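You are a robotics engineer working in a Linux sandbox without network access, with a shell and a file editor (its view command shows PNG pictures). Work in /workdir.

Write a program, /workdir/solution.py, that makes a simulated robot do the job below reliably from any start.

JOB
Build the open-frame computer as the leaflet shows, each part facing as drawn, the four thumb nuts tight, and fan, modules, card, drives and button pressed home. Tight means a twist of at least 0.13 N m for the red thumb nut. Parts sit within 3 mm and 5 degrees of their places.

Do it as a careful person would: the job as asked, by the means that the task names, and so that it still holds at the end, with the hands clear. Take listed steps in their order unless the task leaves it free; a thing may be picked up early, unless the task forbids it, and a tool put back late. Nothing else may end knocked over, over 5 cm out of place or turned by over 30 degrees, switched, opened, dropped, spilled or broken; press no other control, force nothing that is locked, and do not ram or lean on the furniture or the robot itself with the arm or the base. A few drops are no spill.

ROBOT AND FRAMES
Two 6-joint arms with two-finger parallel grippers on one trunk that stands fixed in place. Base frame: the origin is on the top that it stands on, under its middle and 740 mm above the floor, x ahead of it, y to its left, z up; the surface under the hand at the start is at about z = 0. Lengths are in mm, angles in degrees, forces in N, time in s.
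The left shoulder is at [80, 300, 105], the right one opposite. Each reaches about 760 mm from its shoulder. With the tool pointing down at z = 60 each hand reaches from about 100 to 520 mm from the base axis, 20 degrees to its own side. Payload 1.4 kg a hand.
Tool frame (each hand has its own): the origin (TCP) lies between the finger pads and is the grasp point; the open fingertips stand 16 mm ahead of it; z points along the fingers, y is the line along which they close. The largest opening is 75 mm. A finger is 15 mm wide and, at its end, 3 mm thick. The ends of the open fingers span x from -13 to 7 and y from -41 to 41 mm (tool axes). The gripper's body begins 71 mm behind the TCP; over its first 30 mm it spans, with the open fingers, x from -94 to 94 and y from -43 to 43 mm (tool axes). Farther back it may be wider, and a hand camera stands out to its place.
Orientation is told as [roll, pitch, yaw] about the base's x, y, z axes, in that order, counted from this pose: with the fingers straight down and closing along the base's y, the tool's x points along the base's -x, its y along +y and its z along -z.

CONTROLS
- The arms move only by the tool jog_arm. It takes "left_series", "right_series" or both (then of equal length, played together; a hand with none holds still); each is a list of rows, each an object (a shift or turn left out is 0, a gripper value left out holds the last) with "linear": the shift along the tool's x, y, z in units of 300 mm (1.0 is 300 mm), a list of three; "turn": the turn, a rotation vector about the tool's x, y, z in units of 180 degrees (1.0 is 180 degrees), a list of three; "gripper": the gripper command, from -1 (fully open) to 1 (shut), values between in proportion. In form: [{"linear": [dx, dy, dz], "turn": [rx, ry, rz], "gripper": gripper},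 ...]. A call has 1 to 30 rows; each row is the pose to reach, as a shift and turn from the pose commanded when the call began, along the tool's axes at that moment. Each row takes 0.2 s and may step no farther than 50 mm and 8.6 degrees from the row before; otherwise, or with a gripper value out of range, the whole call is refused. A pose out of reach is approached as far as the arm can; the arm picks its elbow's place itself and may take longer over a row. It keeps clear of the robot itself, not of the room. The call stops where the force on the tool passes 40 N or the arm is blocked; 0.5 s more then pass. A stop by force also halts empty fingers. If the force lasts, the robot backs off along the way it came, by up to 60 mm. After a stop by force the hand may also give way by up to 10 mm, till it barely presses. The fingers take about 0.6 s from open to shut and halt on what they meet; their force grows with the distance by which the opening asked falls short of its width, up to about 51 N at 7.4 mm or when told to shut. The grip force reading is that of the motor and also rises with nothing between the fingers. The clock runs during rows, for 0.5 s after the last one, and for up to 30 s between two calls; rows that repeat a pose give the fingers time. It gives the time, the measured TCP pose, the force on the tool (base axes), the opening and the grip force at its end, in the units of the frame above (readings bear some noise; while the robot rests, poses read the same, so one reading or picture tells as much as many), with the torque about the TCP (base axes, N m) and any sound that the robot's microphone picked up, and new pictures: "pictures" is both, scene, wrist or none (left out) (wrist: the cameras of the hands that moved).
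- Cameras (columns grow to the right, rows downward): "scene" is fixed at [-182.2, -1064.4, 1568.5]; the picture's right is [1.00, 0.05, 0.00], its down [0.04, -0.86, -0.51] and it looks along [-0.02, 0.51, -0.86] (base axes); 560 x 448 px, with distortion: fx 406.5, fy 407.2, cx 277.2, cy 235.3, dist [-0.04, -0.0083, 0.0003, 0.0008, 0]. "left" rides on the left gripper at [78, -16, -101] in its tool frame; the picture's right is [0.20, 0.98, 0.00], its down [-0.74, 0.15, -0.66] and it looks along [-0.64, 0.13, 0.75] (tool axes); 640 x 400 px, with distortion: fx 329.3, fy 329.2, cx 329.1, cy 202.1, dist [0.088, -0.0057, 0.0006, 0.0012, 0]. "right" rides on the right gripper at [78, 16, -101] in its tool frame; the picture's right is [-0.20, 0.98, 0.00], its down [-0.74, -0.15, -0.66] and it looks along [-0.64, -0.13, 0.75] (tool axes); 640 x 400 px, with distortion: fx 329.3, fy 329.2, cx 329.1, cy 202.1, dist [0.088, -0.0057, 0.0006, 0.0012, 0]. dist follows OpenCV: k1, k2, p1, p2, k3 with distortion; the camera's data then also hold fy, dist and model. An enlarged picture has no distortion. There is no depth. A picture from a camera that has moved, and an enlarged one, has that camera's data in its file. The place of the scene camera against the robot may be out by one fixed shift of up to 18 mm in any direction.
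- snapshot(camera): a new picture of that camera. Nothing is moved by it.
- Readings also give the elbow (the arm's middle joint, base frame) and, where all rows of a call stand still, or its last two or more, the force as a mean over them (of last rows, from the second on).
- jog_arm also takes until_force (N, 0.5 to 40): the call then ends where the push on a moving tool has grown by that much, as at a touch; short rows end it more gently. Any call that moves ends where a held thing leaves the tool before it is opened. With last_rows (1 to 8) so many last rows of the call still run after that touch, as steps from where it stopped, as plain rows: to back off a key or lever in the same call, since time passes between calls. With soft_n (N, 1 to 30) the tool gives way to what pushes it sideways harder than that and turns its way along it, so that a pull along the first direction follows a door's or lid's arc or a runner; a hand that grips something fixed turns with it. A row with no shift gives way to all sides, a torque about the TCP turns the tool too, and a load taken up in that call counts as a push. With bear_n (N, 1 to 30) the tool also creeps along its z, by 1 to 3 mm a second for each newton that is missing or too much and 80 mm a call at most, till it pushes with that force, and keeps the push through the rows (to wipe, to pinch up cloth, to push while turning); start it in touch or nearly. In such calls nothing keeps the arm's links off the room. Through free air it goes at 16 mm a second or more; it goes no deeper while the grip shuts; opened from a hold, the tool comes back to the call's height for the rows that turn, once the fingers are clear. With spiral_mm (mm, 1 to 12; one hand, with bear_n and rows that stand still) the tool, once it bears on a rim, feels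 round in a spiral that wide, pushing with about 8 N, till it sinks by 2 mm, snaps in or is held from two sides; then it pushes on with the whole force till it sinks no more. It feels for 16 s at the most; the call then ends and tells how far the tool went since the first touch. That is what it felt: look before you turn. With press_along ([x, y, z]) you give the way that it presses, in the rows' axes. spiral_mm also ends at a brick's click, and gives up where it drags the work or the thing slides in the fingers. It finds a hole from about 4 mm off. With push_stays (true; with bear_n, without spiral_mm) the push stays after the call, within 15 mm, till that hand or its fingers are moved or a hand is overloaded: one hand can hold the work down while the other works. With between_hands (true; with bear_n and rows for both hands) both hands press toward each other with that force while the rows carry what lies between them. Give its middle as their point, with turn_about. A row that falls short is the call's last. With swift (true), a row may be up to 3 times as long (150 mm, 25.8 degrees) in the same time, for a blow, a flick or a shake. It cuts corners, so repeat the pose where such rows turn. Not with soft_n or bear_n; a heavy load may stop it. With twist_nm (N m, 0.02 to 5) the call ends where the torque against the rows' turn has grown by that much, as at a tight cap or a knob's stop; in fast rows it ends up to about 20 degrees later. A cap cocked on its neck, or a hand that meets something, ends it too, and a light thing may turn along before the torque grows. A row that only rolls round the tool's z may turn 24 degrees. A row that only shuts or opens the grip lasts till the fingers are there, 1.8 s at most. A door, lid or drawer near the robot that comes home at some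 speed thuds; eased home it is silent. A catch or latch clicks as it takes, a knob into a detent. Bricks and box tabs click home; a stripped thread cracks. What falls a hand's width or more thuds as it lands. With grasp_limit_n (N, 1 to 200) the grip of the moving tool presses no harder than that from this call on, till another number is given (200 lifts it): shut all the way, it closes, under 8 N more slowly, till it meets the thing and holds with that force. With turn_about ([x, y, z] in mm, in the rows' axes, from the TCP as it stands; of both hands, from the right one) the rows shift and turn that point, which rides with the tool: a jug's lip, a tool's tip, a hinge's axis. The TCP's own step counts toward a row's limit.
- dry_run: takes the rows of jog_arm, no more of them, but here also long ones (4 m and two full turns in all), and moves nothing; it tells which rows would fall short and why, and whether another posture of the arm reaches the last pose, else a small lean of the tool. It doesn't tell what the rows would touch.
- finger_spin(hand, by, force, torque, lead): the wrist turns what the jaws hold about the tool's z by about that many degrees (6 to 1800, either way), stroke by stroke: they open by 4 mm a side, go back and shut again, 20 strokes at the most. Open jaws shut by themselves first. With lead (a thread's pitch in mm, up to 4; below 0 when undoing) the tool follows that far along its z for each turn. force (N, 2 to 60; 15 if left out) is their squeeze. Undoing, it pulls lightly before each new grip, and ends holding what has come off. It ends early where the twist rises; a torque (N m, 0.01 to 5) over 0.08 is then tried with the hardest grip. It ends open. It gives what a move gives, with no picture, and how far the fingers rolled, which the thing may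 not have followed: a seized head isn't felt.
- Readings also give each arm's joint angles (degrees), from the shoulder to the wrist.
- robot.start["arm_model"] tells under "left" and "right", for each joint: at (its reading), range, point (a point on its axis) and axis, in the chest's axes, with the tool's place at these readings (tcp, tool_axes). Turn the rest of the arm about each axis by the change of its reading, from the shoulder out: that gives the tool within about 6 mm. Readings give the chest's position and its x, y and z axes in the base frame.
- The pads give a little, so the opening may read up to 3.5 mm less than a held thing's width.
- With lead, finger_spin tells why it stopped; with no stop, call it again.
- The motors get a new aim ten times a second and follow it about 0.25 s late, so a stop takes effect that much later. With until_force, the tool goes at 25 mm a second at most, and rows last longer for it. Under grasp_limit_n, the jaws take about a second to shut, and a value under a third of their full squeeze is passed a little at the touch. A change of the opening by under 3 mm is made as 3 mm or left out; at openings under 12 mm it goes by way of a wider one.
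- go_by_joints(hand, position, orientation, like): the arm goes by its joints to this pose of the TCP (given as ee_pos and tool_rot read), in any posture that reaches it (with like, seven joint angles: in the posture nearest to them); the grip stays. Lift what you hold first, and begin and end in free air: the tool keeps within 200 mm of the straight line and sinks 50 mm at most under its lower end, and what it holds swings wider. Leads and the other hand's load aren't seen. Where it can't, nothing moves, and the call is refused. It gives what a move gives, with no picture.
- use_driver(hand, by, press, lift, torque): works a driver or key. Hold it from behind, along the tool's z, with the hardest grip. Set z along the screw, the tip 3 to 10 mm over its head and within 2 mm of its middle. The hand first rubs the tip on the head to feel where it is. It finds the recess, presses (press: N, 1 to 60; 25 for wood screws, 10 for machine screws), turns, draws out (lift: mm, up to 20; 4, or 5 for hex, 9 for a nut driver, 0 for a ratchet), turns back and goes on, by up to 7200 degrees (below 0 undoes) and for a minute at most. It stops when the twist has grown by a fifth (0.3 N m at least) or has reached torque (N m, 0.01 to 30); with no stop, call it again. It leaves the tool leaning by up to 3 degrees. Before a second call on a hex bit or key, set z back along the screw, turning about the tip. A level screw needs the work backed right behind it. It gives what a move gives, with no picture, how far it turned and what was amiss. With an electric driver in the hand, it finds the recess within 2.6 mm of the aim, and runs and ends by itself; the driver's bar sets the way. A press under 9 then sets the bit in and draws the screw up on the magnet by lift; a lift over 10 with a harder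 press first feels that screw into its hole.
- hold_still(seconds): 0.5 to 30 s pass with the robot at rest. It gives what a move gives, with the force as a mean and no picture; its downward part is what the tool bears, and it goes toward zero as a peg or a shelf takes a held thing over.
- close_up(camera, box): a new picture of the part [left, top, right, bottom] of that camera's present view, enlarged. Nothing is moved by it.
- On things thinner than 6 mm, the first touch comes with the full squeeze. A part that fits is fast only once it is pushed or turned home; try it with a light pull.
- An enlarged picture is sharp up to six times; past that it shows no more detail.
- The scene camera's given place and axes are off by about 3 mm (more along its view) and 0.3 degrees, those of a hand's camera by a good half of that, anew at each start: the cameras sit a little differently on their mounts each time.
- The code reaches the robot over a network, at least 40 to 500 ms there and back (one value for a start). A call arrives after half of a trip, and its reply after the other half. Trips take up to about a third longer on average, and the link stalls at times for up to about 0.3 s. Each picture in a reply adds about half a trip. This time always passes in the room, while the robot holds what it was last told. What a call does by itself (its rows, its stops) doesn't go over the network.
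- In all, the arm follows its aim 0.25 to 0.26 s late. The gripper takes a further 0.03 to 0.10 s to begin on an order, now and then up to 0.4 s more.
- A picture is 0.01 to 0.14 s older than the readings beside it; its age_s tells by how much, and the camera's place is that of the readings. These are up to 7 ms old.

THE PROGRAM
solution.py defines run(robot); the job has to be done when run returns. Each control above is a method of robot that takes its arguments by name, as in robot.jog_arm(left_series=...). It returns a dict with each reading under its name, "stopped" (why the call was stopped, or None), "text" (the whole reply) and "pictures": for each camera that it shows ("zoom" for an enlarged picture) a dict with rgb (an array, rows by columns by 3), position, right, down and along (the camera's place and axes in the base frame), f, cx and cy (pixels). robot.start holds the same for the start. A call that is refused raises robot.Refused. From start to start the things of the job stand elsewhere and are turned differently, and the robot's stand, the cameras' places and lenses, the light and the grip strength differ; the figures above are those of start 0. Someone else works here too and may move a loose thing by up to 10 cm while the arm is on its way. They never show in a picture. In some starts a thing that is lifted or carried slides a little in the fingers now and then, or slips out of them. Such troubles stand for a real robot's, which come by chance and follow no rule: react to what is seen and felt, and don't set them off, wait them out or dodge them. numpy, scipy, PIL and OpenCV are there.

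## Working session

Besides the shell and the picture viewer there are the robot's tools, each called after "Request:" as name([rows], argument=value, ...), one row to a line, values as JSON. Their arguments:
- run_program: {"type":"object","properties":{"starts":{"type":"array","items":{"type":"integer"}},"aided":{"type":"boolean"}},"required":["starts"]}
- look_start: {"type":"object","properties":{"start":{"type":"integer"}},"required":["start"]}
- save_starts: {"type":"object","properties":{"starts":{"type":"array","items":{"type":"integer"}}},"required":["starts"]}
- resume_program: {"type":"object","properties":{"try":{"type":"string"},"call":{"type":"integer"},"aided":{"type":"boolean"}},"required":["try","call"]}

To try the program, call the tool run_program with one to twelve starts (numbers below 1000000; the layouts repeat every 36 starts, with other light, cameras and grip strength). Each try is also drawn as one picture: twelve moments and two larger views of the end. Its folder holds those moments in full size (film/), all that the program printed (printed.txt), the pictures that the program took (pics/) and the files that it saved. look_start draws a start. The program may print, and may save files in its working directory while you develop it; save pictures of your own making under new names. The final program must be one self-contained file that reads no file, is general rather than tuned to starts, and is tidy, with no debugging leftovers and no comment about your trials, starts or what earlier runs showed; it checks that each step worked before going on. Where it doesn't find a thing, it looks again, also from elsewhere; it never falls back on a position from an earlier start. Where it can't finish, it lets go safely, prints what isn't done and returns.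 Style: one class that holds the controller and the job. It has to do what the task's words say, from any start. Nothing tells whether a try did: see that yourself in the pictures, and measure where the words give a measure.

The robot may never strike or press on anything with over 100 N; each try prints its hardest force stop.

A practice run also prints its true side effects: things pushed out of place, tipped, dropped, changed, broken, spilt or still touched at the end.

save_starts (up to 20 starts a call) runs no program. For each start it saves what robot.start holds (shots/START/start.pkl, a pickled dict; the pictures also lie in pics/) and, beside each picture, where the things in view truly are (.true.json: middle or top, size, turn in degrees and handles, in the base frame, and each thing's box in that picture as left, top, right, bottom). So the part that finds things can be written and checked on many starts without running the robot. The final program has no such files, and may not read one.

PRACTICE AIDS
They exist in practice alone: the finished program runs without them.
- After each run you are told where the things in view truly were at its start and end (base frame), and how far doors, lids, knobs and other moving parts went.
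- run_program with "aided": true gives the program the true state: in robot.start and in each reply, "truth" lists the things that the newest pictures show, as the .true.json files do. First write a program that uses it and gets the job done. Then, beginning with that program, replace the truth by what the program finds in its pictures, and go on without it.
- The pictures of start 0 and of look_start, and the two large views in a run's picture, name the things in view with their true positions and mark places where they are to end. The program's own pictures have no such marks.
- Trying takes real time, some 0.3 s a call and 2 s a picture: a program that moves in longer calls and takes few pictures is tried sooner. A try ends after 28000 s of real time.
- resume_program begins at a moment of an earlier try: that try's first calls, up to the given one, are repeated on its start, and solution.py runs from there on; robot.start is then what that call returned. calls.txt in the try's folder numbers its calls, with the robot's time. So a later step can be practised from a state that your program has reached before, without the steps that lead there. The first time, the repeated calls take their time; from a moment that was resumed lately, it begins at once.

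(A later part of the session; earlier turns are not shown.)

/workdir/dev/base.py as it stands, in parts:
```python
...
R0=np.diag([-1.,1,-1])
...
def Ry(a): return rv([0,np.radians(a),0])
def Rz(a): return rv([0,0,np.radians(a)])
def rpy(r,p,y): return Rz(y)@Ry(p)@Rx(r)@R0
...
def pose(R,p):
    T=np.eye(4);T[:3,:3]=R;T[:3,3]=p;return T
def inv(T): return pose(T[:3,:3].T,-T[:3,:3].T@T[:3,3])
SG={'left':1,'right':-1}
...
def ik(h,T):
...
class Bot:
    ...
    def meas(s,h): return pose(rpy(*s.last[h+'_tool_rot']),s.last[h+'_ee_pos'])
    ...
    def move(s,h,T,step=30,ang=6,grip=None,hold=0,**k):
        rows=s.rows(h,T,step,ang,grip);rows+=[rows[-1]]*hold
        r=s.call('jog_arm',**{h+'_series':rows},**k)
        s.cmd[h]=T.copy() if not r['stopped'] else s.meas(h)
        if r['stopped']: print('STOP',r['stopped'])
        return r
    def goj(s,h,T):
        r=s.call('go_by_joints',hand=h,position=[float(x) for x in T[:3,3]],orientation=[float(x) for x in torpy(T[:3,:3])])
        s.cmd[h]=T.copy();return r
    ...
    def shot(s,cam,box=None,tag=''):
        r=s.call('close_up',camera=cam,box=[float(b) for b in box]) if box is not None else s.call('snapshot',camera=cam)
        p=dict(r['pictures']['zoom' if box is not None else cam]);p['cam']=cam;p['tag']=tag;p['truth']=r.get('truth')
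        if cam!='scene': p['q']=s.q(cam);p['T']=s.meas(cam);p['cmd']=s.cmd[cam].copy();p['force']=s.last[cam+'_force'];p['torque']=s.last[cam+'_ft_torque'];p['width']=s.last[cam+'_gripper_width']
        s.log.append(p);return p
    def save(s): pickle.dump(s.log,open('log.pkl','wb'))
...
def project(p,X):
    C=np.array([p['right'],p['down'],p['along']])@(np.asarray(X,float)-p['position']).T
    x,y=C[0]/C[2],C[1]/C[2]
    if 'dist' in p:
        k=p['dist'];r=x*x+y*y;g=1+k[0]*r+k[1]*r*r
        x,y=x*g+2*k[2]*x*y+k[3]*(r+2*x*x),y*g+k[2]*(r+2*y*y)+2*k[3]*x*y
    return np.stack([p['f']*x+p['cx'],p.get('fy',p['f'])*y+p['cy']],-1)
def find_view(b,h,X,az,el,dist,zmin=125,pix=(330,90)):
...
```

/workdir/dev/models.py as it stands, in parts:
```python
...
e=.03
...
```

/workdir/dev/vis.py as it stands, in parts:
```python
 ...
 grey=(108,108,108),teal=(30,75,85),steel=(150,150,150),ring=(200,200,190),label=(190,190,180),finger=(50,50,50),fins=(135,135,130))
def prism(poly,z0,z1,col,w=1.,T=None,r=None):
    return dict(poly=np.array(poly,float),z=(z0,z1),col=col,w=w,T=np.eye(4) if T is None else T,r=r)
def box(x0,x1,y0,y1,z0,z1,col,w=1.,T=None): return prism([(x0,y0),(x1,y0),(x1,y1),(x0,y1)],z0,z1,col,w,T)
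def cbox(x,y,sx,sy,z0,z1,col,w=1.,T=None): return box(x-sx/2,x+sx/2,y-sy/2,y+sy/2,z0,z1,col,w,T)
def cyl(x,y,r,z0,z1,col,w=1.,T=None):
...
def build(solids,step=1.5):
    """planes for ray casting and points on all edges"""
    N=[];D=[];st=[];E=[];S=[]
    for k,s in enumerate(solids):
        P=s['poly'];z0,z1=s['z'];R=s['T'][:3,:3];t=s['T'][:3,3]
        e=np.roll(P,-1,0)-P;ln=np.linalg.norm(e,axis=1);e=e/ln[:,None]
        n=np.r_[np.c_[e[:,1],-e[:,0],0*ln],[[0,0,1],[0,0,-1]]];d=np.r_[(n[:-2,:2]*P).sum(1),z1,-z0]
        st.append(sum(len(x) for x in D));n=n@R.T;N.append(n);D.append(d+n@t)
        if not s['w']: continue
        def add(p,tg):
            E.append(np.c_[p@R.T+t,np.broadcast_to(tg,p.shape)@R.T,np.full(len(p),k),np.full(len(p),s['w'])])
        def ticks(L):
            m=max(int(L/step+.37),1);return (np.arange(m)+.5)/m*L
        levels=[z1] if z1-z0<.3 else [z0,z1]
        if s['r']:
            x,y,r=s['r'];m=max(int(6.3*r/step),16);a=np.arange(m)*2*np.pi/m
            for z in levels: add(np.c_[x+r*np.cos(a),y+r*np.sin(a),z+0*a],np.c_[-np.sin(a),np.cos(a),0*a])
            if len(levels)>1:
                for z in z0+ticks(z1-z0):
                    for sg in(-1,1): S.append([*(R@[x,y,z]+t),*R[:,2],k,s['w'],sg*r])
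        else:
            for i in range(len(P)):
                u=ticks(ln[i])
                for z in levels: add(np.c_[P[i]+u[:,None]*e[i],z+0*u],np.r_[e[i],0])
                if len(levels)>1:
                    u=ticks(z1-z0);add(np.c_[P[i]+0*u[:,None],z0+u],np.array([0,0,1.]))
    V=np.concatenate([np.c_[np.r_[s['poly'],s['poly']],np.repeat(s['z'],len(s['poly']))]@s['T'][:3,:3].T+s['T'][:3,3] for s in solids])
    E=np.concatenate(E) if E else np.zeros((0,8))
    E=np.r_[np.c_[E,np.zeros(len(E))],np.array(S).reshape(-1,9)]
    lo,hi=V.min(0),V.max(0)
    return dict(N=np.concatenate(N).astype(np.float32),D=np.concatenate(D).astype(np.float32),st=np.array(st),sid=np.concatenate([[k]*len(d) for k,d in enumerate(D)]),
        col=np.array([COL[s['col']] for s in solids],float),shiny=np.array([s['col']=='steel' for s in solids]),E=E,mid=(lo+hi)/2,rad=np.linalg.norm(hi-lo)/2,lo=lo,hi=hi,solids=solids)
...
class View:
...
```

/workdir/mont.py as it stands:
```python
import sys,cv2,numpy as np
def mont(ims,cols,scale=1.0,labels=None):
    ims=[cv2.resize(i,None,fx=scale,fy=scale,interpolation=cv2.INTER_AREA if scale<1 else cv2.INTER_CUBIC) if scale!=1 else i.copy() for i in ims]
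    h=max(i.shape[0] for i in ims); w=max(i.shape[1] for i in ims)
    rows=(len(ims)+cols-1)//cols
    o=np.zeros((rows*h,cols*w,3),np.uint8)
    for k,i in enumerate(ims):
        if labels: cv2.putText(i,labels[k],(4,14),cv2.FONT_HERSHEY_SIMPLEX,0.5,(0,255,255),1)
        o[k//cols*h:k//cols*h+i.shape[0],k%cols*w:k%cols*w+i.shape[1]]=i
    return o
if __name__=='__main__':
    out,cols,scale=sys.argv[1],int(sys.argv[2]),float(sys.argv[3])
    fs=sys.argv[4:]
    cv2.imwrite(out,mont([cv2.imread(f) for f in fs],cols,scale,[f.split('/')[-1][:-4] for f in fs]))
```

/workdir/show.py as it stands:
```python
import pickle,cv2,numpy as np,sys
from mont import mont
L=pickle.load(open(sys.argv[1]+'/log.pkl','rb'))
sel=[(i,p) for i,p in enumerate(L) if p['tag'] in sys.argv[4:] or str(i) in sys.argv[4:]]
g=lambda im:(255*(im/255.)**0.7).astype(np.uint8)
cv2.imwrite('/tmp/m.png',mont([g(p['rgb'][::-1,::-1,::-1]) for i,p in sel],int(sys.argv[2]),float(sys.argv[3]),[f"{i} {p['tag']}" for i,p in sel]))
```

View /tmp/m1.png

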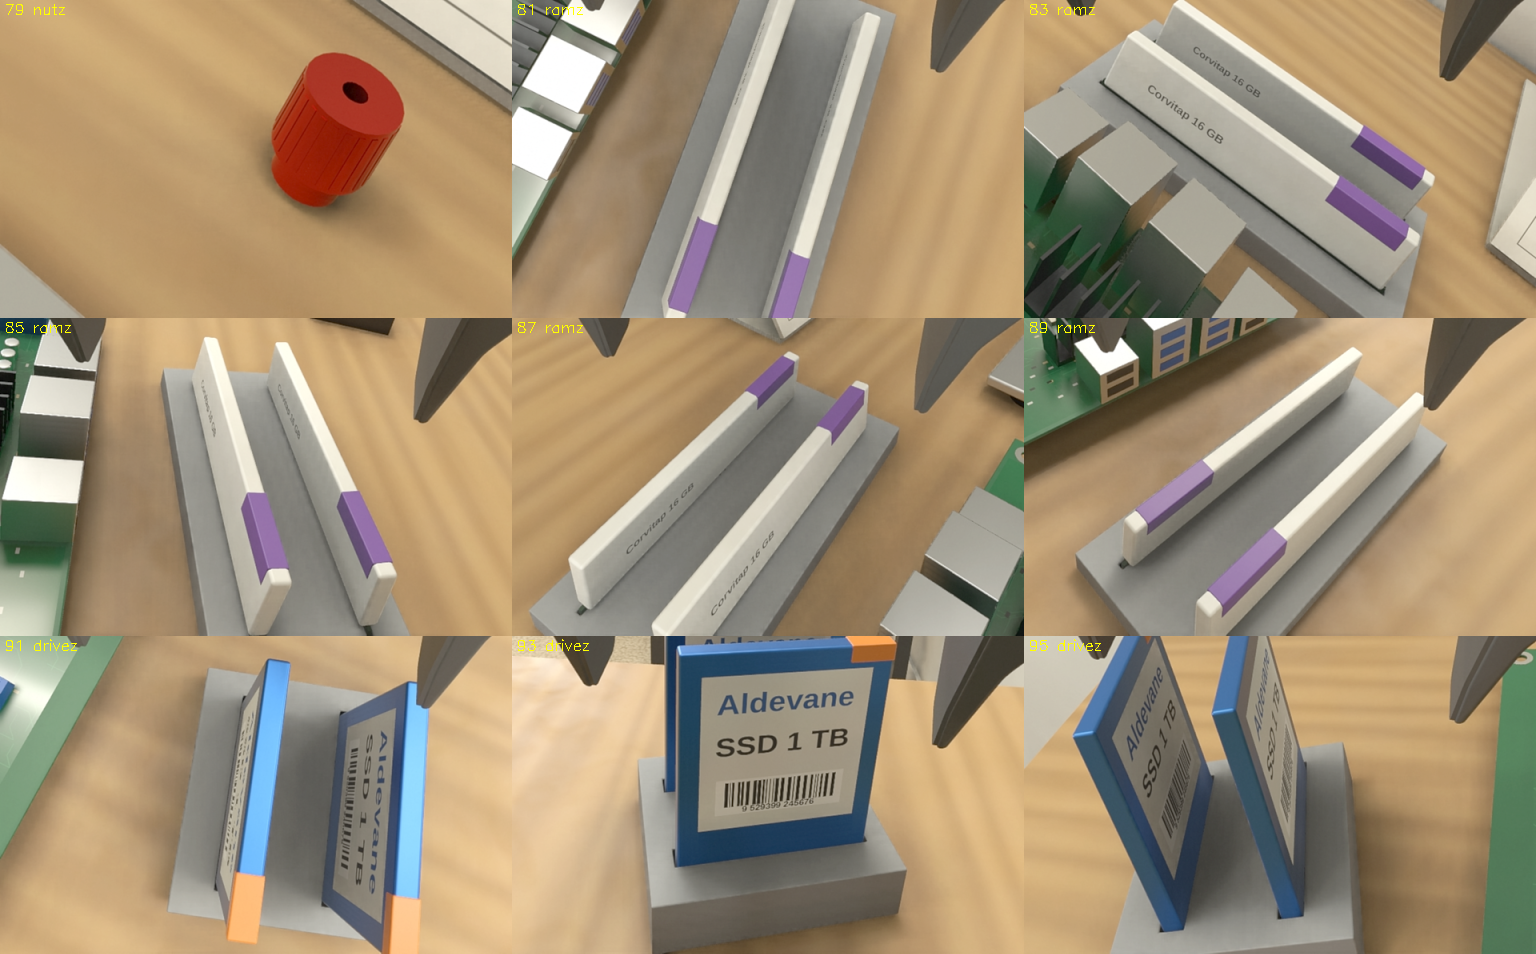

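View /tmp/m2.png

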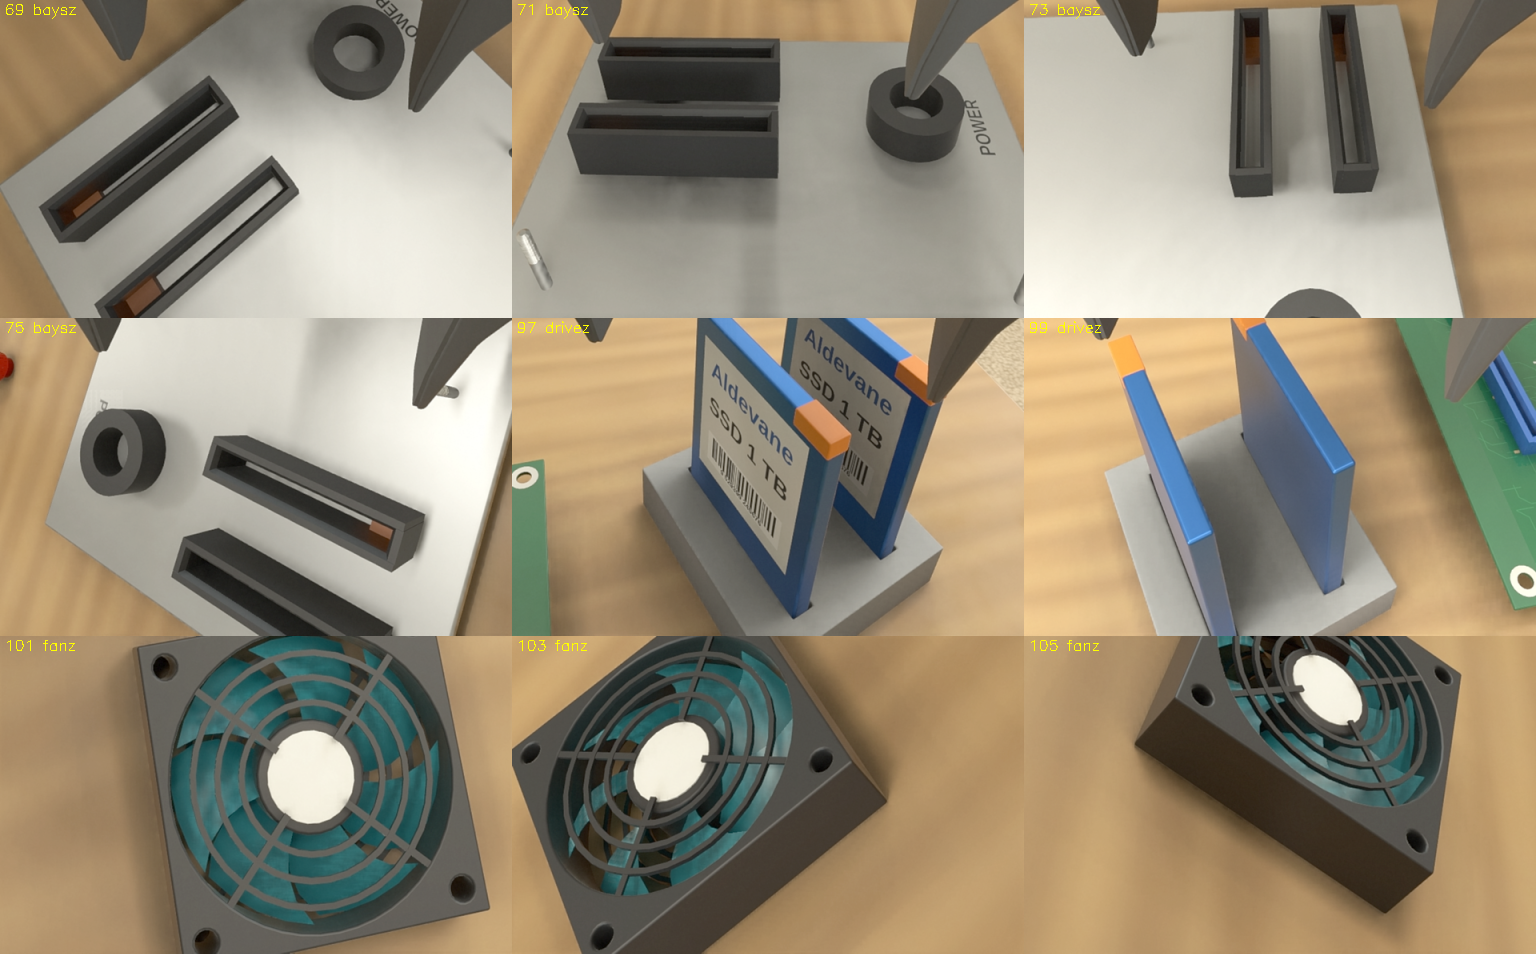

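```bash
cd /workdir; cat > solution.py <<'E'
import sys; sys.path.insert(0,'/workdir/dev')
from base import *
def zoom(b,h,X,size,tag):
    p=b.shot(h,tag=tag);u=project(p,np.array([X]))[0];d=np.linalg.norm(np.array(X)-p['position'])
    w=np.clip(329*size/d,107,640);u=np.clip(u,[w/2,w*.3125],[640-w/2,400-w*.3125])
    return b.shot(h,[u[0]-w/2,u[1]-w*.3125,u[0]+w/2,u[1]+w*.3125],tag+'z')
def run(robot):
    b=Bot(robot)
    for h in SG:
        for g in(-1,0,.6,1):
            b.move(h,b.cmd[h],grip=g,hold=5);b.shot(h,tag='fing');b.shot(h,[190,110,470,285],'fingz')
            if g>0: b.shot(h,[270,160,390,235],'fingz')
        b.move(h,b.cmd[h],grip=-1,hold=3)
    b.goj('right',pose(rpy(0,0,0),[300,-300,140]))
    X=np.array([300,40,190.])
    for yaw in(-150,-110,-60,-20,25,60):
        T=pose(rpy(0,0,yaw),[270,90,110])
        if ik('left',T)[1]<0: continue
        b.goj('left',T)
        b.goj('right',pose(Rz(70)@Ry(-45)@R0,[230,-110,190]));b.shot('right',tag='grip');b.log[-1]['other']=b.meas('left')
        b.goj('right',pose(Rz(70)@Ry(-70)@R0,[230,-110,150]));b.shot('right',tag='grip');b.log[-1]['other']=b.meas('left')
    b.goj('left',pose(rpy(0,0,0),[300,350,150]))
    for X,size,tag in(((483,-120,14),70,'button'),((415,-162,8),60,'spacer'),((393,-204,10),60,'nut'),((230,6,35),70,'stud'),((253,-64,25),90,'ring'),((347,-60,35),130,'bays')):
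        for az,el in((0,80),(60,50),(-20,35),(20,25)):
            v=find_view(b,'right',X,az,el,150,zmin=70,pix=(330,130))
            if v is None: continue
            b.goj('right',v[1]);zoom(b,'right',X,size,tag)
    b.goj('right',pose(rpy(0,0,0),[300,-300,140]))
    for X,size,tag in(((313,331,25),90,'socket'),((313,386,35),60,'post'),((318,422,28),110,'pcie'),((253,336,28),110,'slots'),((355,332,35),120,'vrm')):
        for az,el in((0,80),(70,45),(0,35),(-70,45)):
            v=find_view(b,'left',X,az,el,150,zmin=90,pix=(330,130))
            if v is None: continue
            b.goj('left',v[1]);zoom(b,'left',X,size,tag)
    b.save()
E
```

```text
(no output)
```

Request:
run_program(starts=[21], aided=true)

```text
start 21: the program ran to its end; ended at 124 s after 195 calls; force stops 0; side effects: none; picture: runs/009_start21/film.png
truly, at the start (base frame, mm): open frame middle [304.0, 52.0, 23.0], turned -88.0 degrees; green motherboard middle [305.0, 353.0, 36.0], turned -89.0 degrees; white spacer middle [496.0, -165.0, 8.0], turned 57.0 degrees; white spacer middle [415.0, -162.0, 8.0], turned 138.0 degrees; red thumb nut middle [393.0, -204.0, 10.0], turned -73.0 degrees; red thumb nut middle [389.0, -319.0, 10.0], turned -37.0 degrees; heat sink fan middle [272.0, 607.0, 8.0], turned 88.0 degrees; ram module middle [529.0, 335.0, 21.0], turned -121.0 degrees; ram module middle [562.0, 315.0, 21.0], turned -121.0 degrees; graphics card middle [280.0, -466.0, 42.0], turned -117.0 degrees; solid-state drive middle [409.0, 527.0, 54.0], turned -111.0 degrees; solid-state drive middle [423.0, 565.0, 54.0], turned -111.0 degrees; start button middle [483.0, -120.0, 12.0], turned 91.0 degrees; module stand middle [546.0, 325.0, 5.0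], turned -121.0 degrees; card stand middle [283.0, -469.0, 8.0], turned -117.0 degrees; drive stand middle [416.0, 546.0, 11.0], turned -111.0 degrees
truly, at the end (base frame, mm): open frame middle [304.0, 52.0, 23.0], turned -88.0 degrees; green motherboard middle [305.0, 353.0, 36.0], turned -89.0 degrees; white spacer middle [174.0, 61.0, 8.0], turned -46.0 degrees; white spacer middle [415.0, -162.0, 8.0], turned 138.0 degrees; cpu chip middle [282.0, -230.0, 16.0], turned -76.0 degrees; heat sink middle [179.0, -282.0, 18.0], turned 96.0 degrees; red thumb nut middle [435.0, 70.0, 10.0], turned -36.0 degrees; red thumb nut middle [393.0, -204.0, 10.0], turned -73.0 degrees; red thumb nut middle [389.0, -319.0, 10.0], turned -37.0 degrees; heat sink fan middle [272.0, 607.0, 8.0], turned 88.0 degrees; ram module middle [529.0, 335.0, 21.0], turned -121.0 degrees; ram module middle [562.0, 315.0, 21.0], turned -121.0 degrees; graphics card middle [280.0, -466.0, 42.0], turned -117.0 degrees; solid-state drive middle [423.0, 565.0, 54.0], turned -111.0 degrees; start button middle [483.0, -120.0, 12.0], turned 91.0 degrees; chip stand middle [282.0, -230.0, 7.0], turned -76.0 degrees
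```

```bash
cd /workdir; python - <<'E'
import pickle
L=pickle.load(open('runs/009_start21/log.pkl','rb'))
print([(i,p['tag']) for i,p in enumerate(L) if p['tag'][-1]=='z' or p['tag']=='grip'])
E
python show.py runs/009_start21 3 0.8 0 1 3 5 6 7 8 9 11; cp /tmp/m.png /tmp/m1.png;  python show.py runs/009_start21 3 0.8 grip; cp /tmp/m.png /tmp/m2.png
```

```text
[(1, 'fingz'), (3, 'fingz'), (5, 'fingz'), (6, 'fingz'), (8, 'fingz'), (9, 'fingz'), (11, 'fingz'), (13, 'fingz'), (15, 'fingz'), (16, 'fingz'), (18, 'fingz'), (19, 'fingz'), (20, 'grip'), (21, 'grip'), (22, 'grip'), (23, 'grip'), (24, 'grip'), (25, 'grip'), (26, 'grip'), (27, 'grip'), (28, 'grip'), (29, 'grip'), (30, 'grip'), (31, 'grip'), (33, 'buttonz'), (35, 'buttonz'), (37, 'buttonz'), (39, 'buttonz'), (41, 'spacerz'), (43, 'spacerz'), (45, 'spacerz'), (47, 'spacerz'), (49, 'nutz'), (51, 'nutz'), (53, 'nutz'), (55, 'nutz'), (57, 'studz'), (59, 'studz'), (61, 'studz'), (63, 'studz'), (65, 'ringz'), (67, 'ringz'), (69, 'ringz'), (71, 'ringz'), (73, 'baysz'), (75, 'baysz'), (77, 'baysz'), (79, 'baysz'), (81, 'socketz'), (83, 'socketz'), (85, 'socketz'), (87, 'socketz'), (89, 'postz'), (91, 'postz'), (93, 'postz'), (95, 'postz'), (97, 'pciez'), (99, 'pciez'), (101, 'pciez'), (103, 'pciez'), (105, 'slotsz'), (107, 'slotsz'), (109, 'slotsz'), (111, 'slotsz'), (113, 'vrmz'), (115, 'vrmz'), (117, 'vrmz'), (119, 'vrmz')]
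```

View /tmp/m1.png

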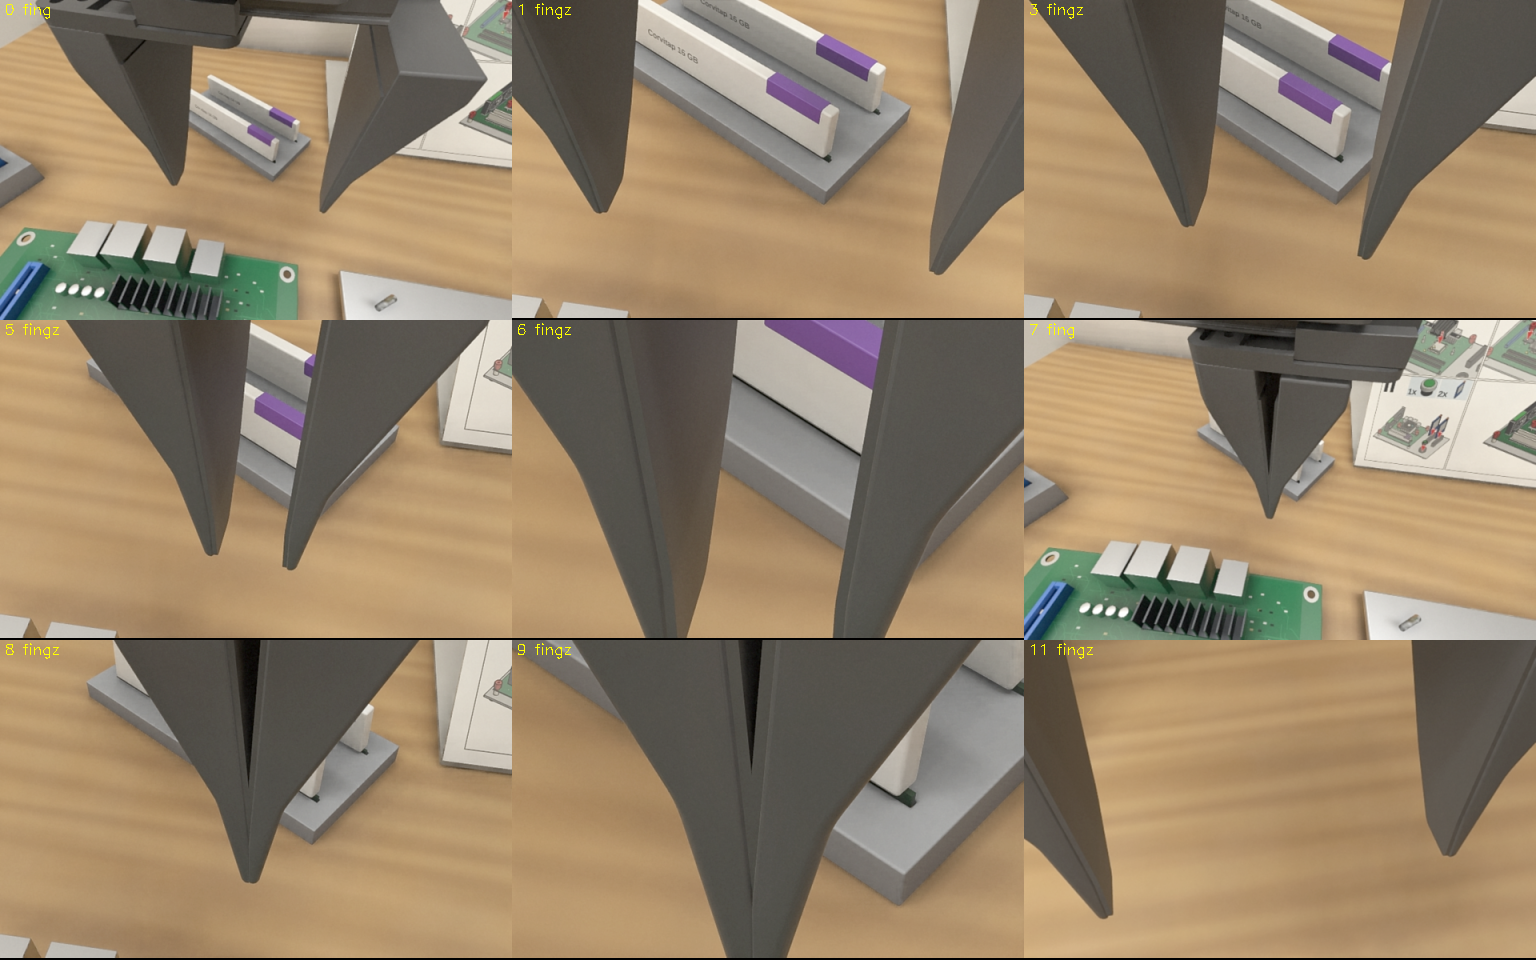

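View /tmp/m2.png

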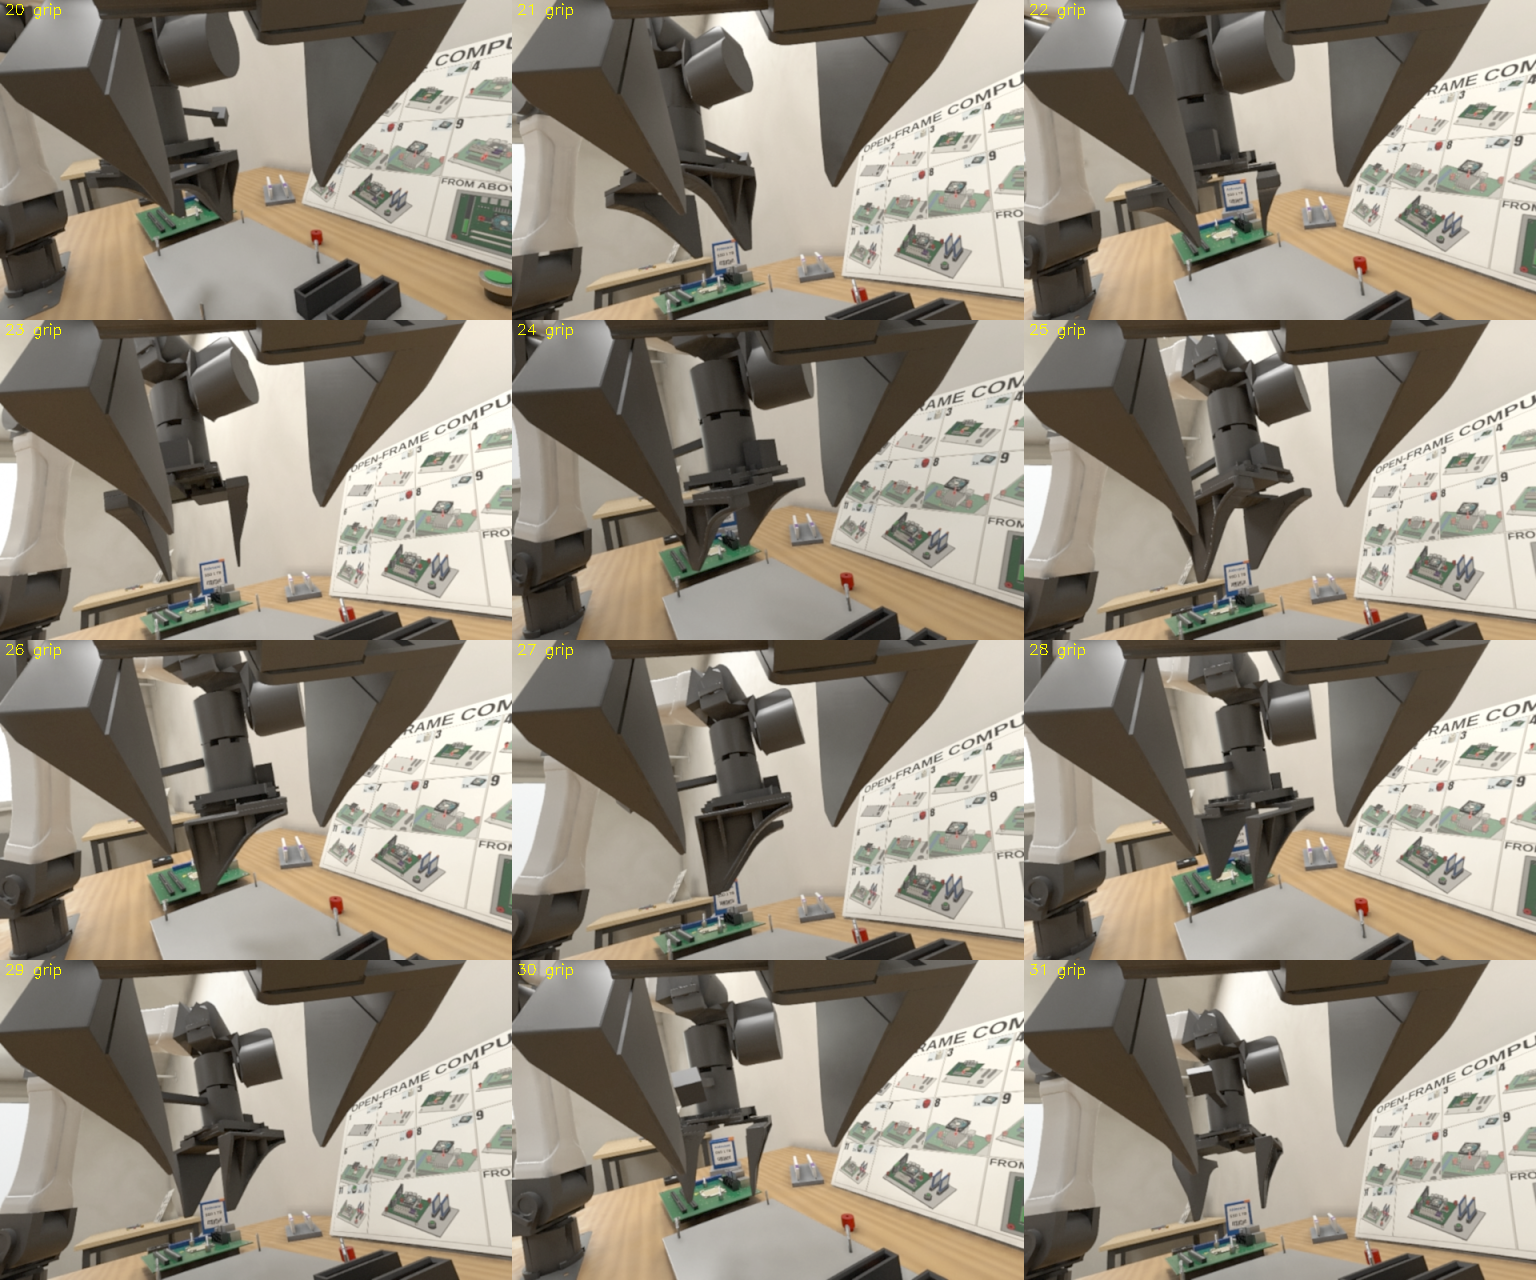

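```bash
cd /workdir; python show.py runs/009_start21 4 0.62 33 35 37 39 41 43 47 53 55 57 61 63 65 69 73 77; cp /tmp/m.png /tmp/m1.png;  python show.py runs/009_start21 4 0.62 81 83 85 87 91 93 97 99 101 105 107 109 113 115 117 119; cp /tmp/m.png /tmp/m2.png
```

```text
(no output)
```

View /tmp/m1.png

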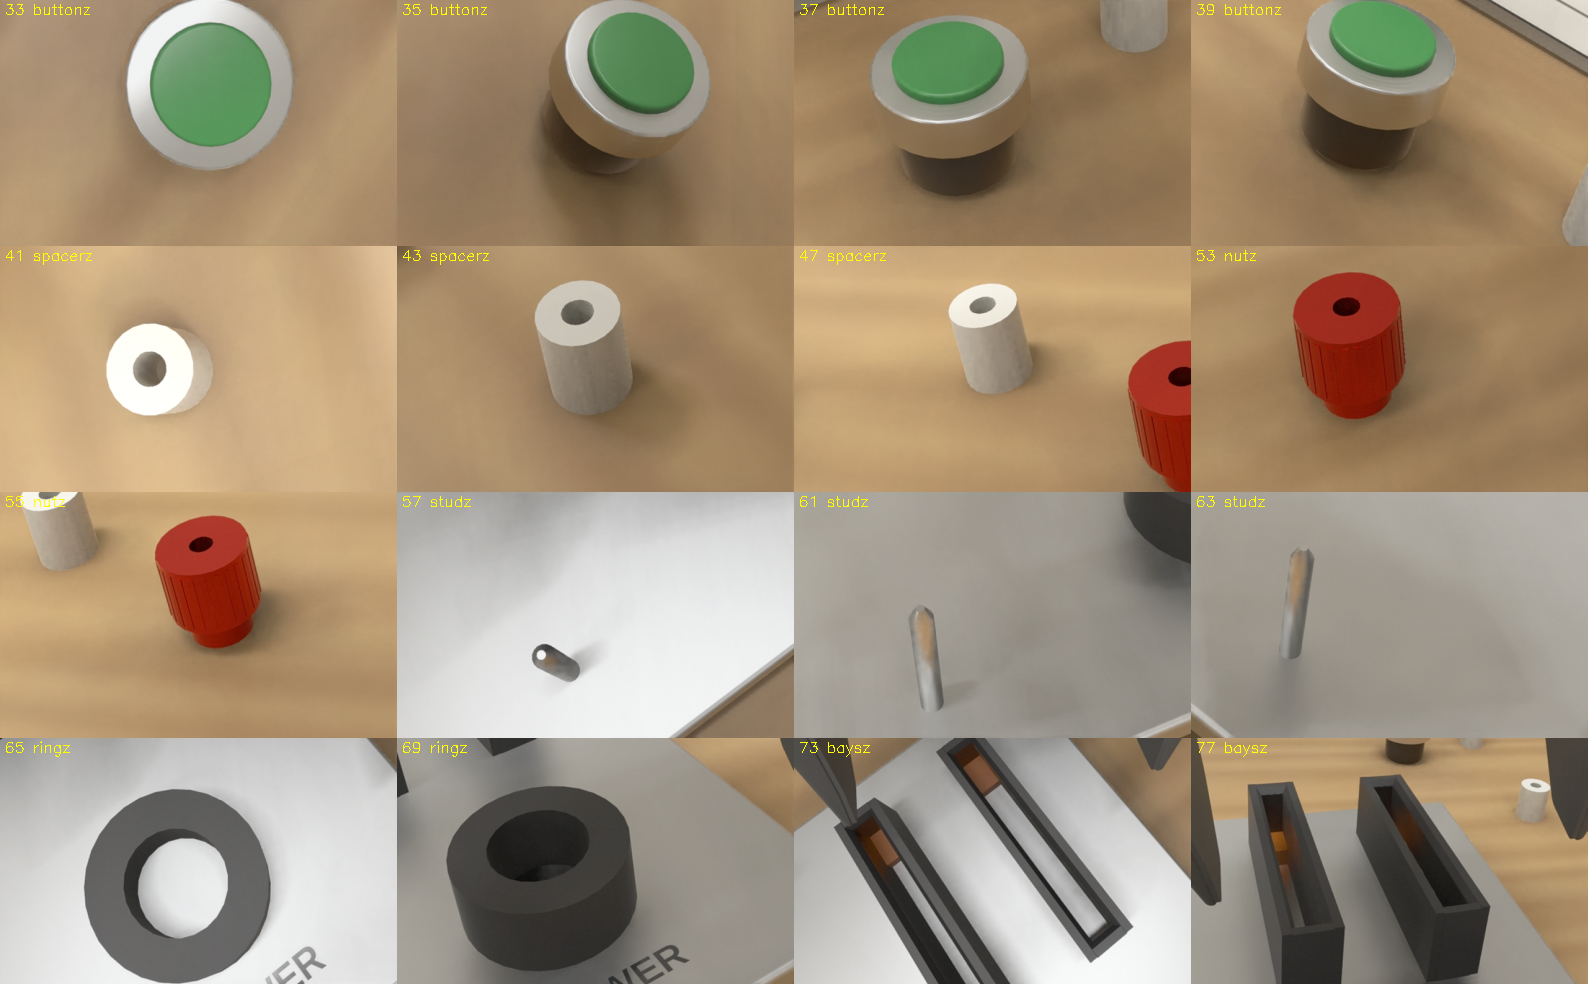

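View /tmp/m2.png

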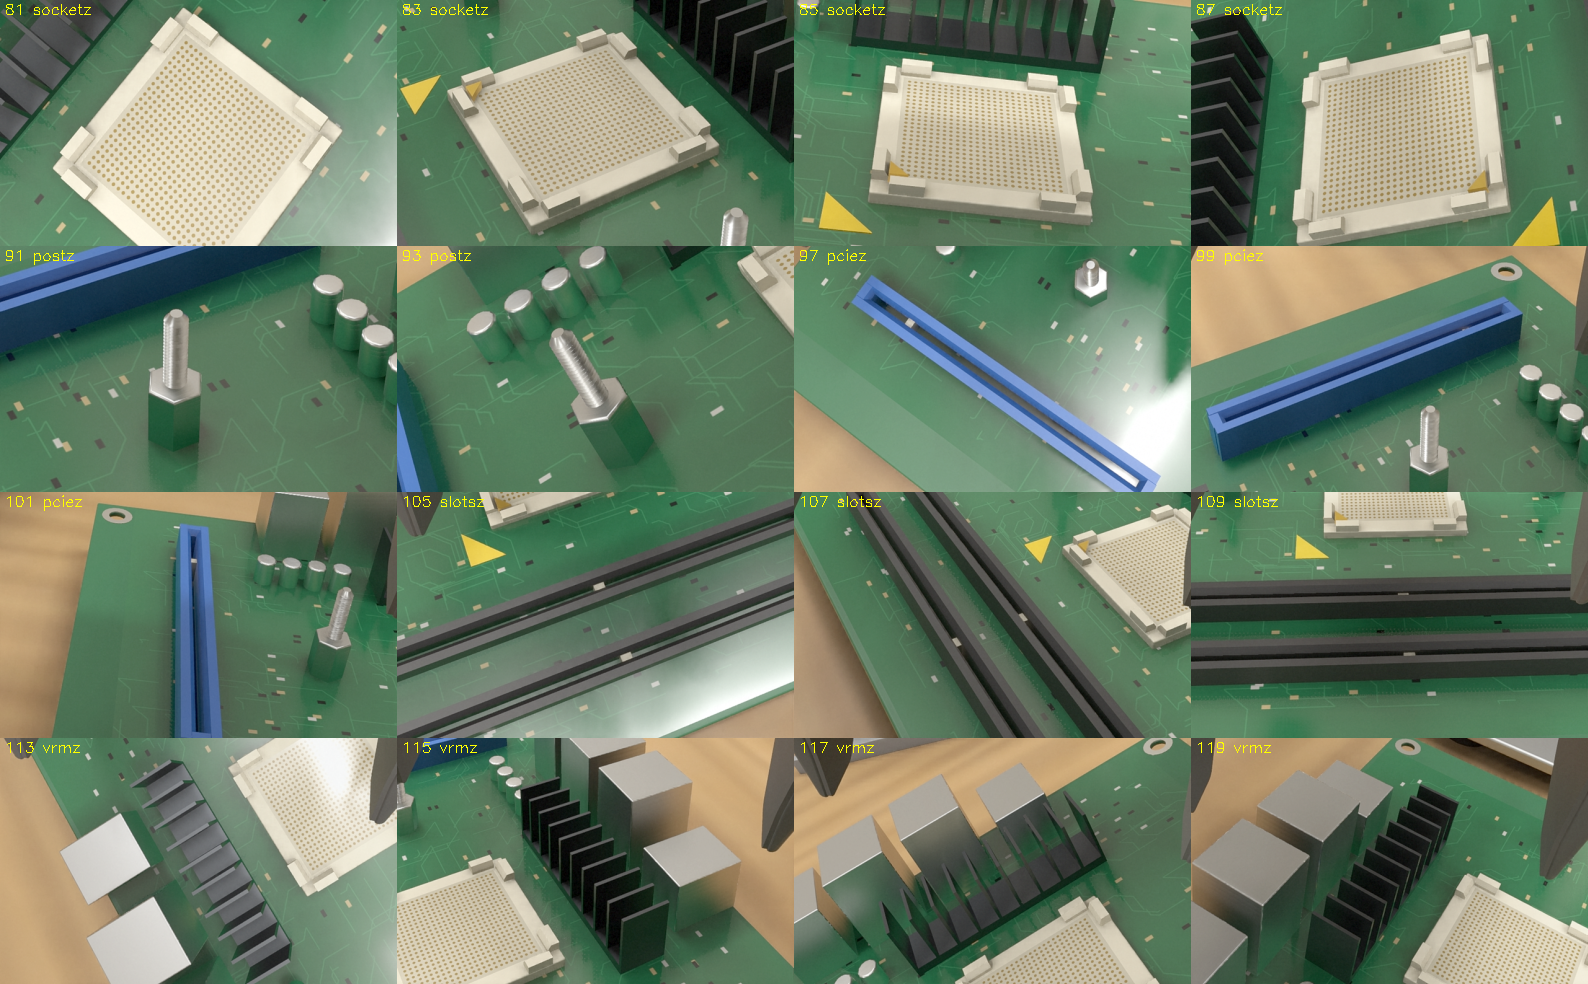

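```bash
cd /workdir/dev; python - <<'E'
import re
s=open('vis.py').read()
s=s.replace("""def prism(poly,z0,z1,col,w=1.,T=None,r=None):
    return dict(poly=np.array(poly,float),z""","""def prism(poly,z0,z1,col,w=1.,T=None,r=None,top=None):
    return dict(poly=np.array(poly,float),top=np.array(poly if top is None else top,float),z""")
s=s.replace("""        n=np.r_[np.c_[e[:,1],-e[:,0],0*ln],[[0,0,1],[0,0,-1]]];d=np.r_[(n[:-2,:2]*P).sum(1),z1,-z0]
""","""        Q=s['top'];up=np.c_[Q-P,z1-z0+0*ln];n=np.cross(np.c_[e,0*ln],up);n/=np.linalg.norm(n,axis=1)[:,None]
        d=np.r_[(n*np.c_[P,z0+0*ln]).sum(1),z1,-z0];n=np.r_[n,[[0,0,1],[0,0,-1]]]
""")
s=s.replace("""                u=ticks(ln[i])
                for z in levels: add(np.c_[P[i]+u[:,None]*e[i],z+0*u],np.r_[e[i],0])
                if len(levels)>1:
                    u=ticks(z1-z0);add(np.c_[P[i]+0*u[:,None],z0+u],np.array([0,0,1.]))
    V=np.concatenate([np.c_[np.r_[s['poly'],s['poly']]""","""                for z in levels:
                    A=Q if z==z1 else P;u=ticks(np.linalg.norm(A[(i+1)%len(A)]-A[i]));add(np.c_[A[i]+u[:,None]*e[i],z+0*u],np.r_[e[i],0])
                if len(levels)>1:
                    u=ticks(z1-z0);add(np.r_[P[i],z0]+u[:,None]*up[i]/(z1-z0),up[i]/np.linalg.norm(up[i]))
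    V=np.concatenate([np.c_[np.r_[s['poly'],s['top']]""")
s=s.replace("def cbox(","def rect(x0,x1,y0,y1): return [(x0,y0),(x1,y0),(x1,y1),(x0,y1)]\ndef cbox(")
open('vis.py','w').write(s)
E
cat > t7.py <<'E'
from calib import *
L=pickle.load(open('../runs/009_start21/log.pkl','rb'))
# back-project hand-picked finger points
def ray(p,u,v):
    C=inv(p['T'])@View(p).C0;d=C[:3,:3]@[(u-p['cx'])/p['f'],(v-p['cy'])/p['f'],1];return C[:3,3],d
def aty(p,u,v,y):
    o,d=ray(p,u,v);return o+d*(y-o[1])/d[1]
def un(u,v,col,row): return 639-(u-512*col)/.8,399-(v-320*row)/.8
for i in (1,3,5,8,11): print(i,L[i]['width'],L[i]['rgb'].shape)
p=L[1];w=p['width']/2
for u,v in((607,212),(622,177),(634,60),(640,0),(598,180),(560,0)): print(aty(p,*un(u,v,1,0),w))
for u,v in((931,272),(930,238),(952,110),(980,0)): print(aty(p,*un(u,v,1,0),-w))
p=L[8]
for u,v in((250,882),(249,800),(246,640)): print(aty(p,*un(u,v,0,2),0))
def atx(p,u,v,x):
    o,d=ray(p,u,v);return o+d*(x-o[0])/d[0]
for u,v,x in((243,881,3),(258,881,3),(217,800,6),(283,812,6),(120,640,8),(420,640,8),(236,640,8),(260,640,8)): print(atx(p,*un(u,v,0,2),x))
E
python t7.py
```

```text
1 75.0 (397, 640, 3)
3 38.0 (397, 640, 3)
5 15.0 (397, 640, 3)
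8 0.0 (397, 640, 3)
11 75.0 (397, 640, 3)
[ 5.51 37.5  13.84]
[-4.63 37.5  13.14]
[-23.52  37.5   -8.25]
[-32.73  37.5  -18.82]
[ 4.77 37.5   2.67]
[ -1.7   37.5  -39.94]
[  5.75 -37.5   14.59]
[ -4.96 -37.5   17.27]
[-25.89 -37.5   -4.37]
[-33.19 -37.5  -29.09]
[ 6.83  0.   13.07]
[  6.63   0.   -15.1 ]
[  7.06   0.   -51.02]
[ 3.    2.57 19.35]
[ 3.   -1.05 18.21]
[  6.     6.49 -12.82]
[  6.    -6.49 -12.37]
[  8.    19.01 -48.99]
[  8.   -23.73 -54.99]
[  8.     1.24 -51.48]
[  8.    -2.23 -51.97]
```

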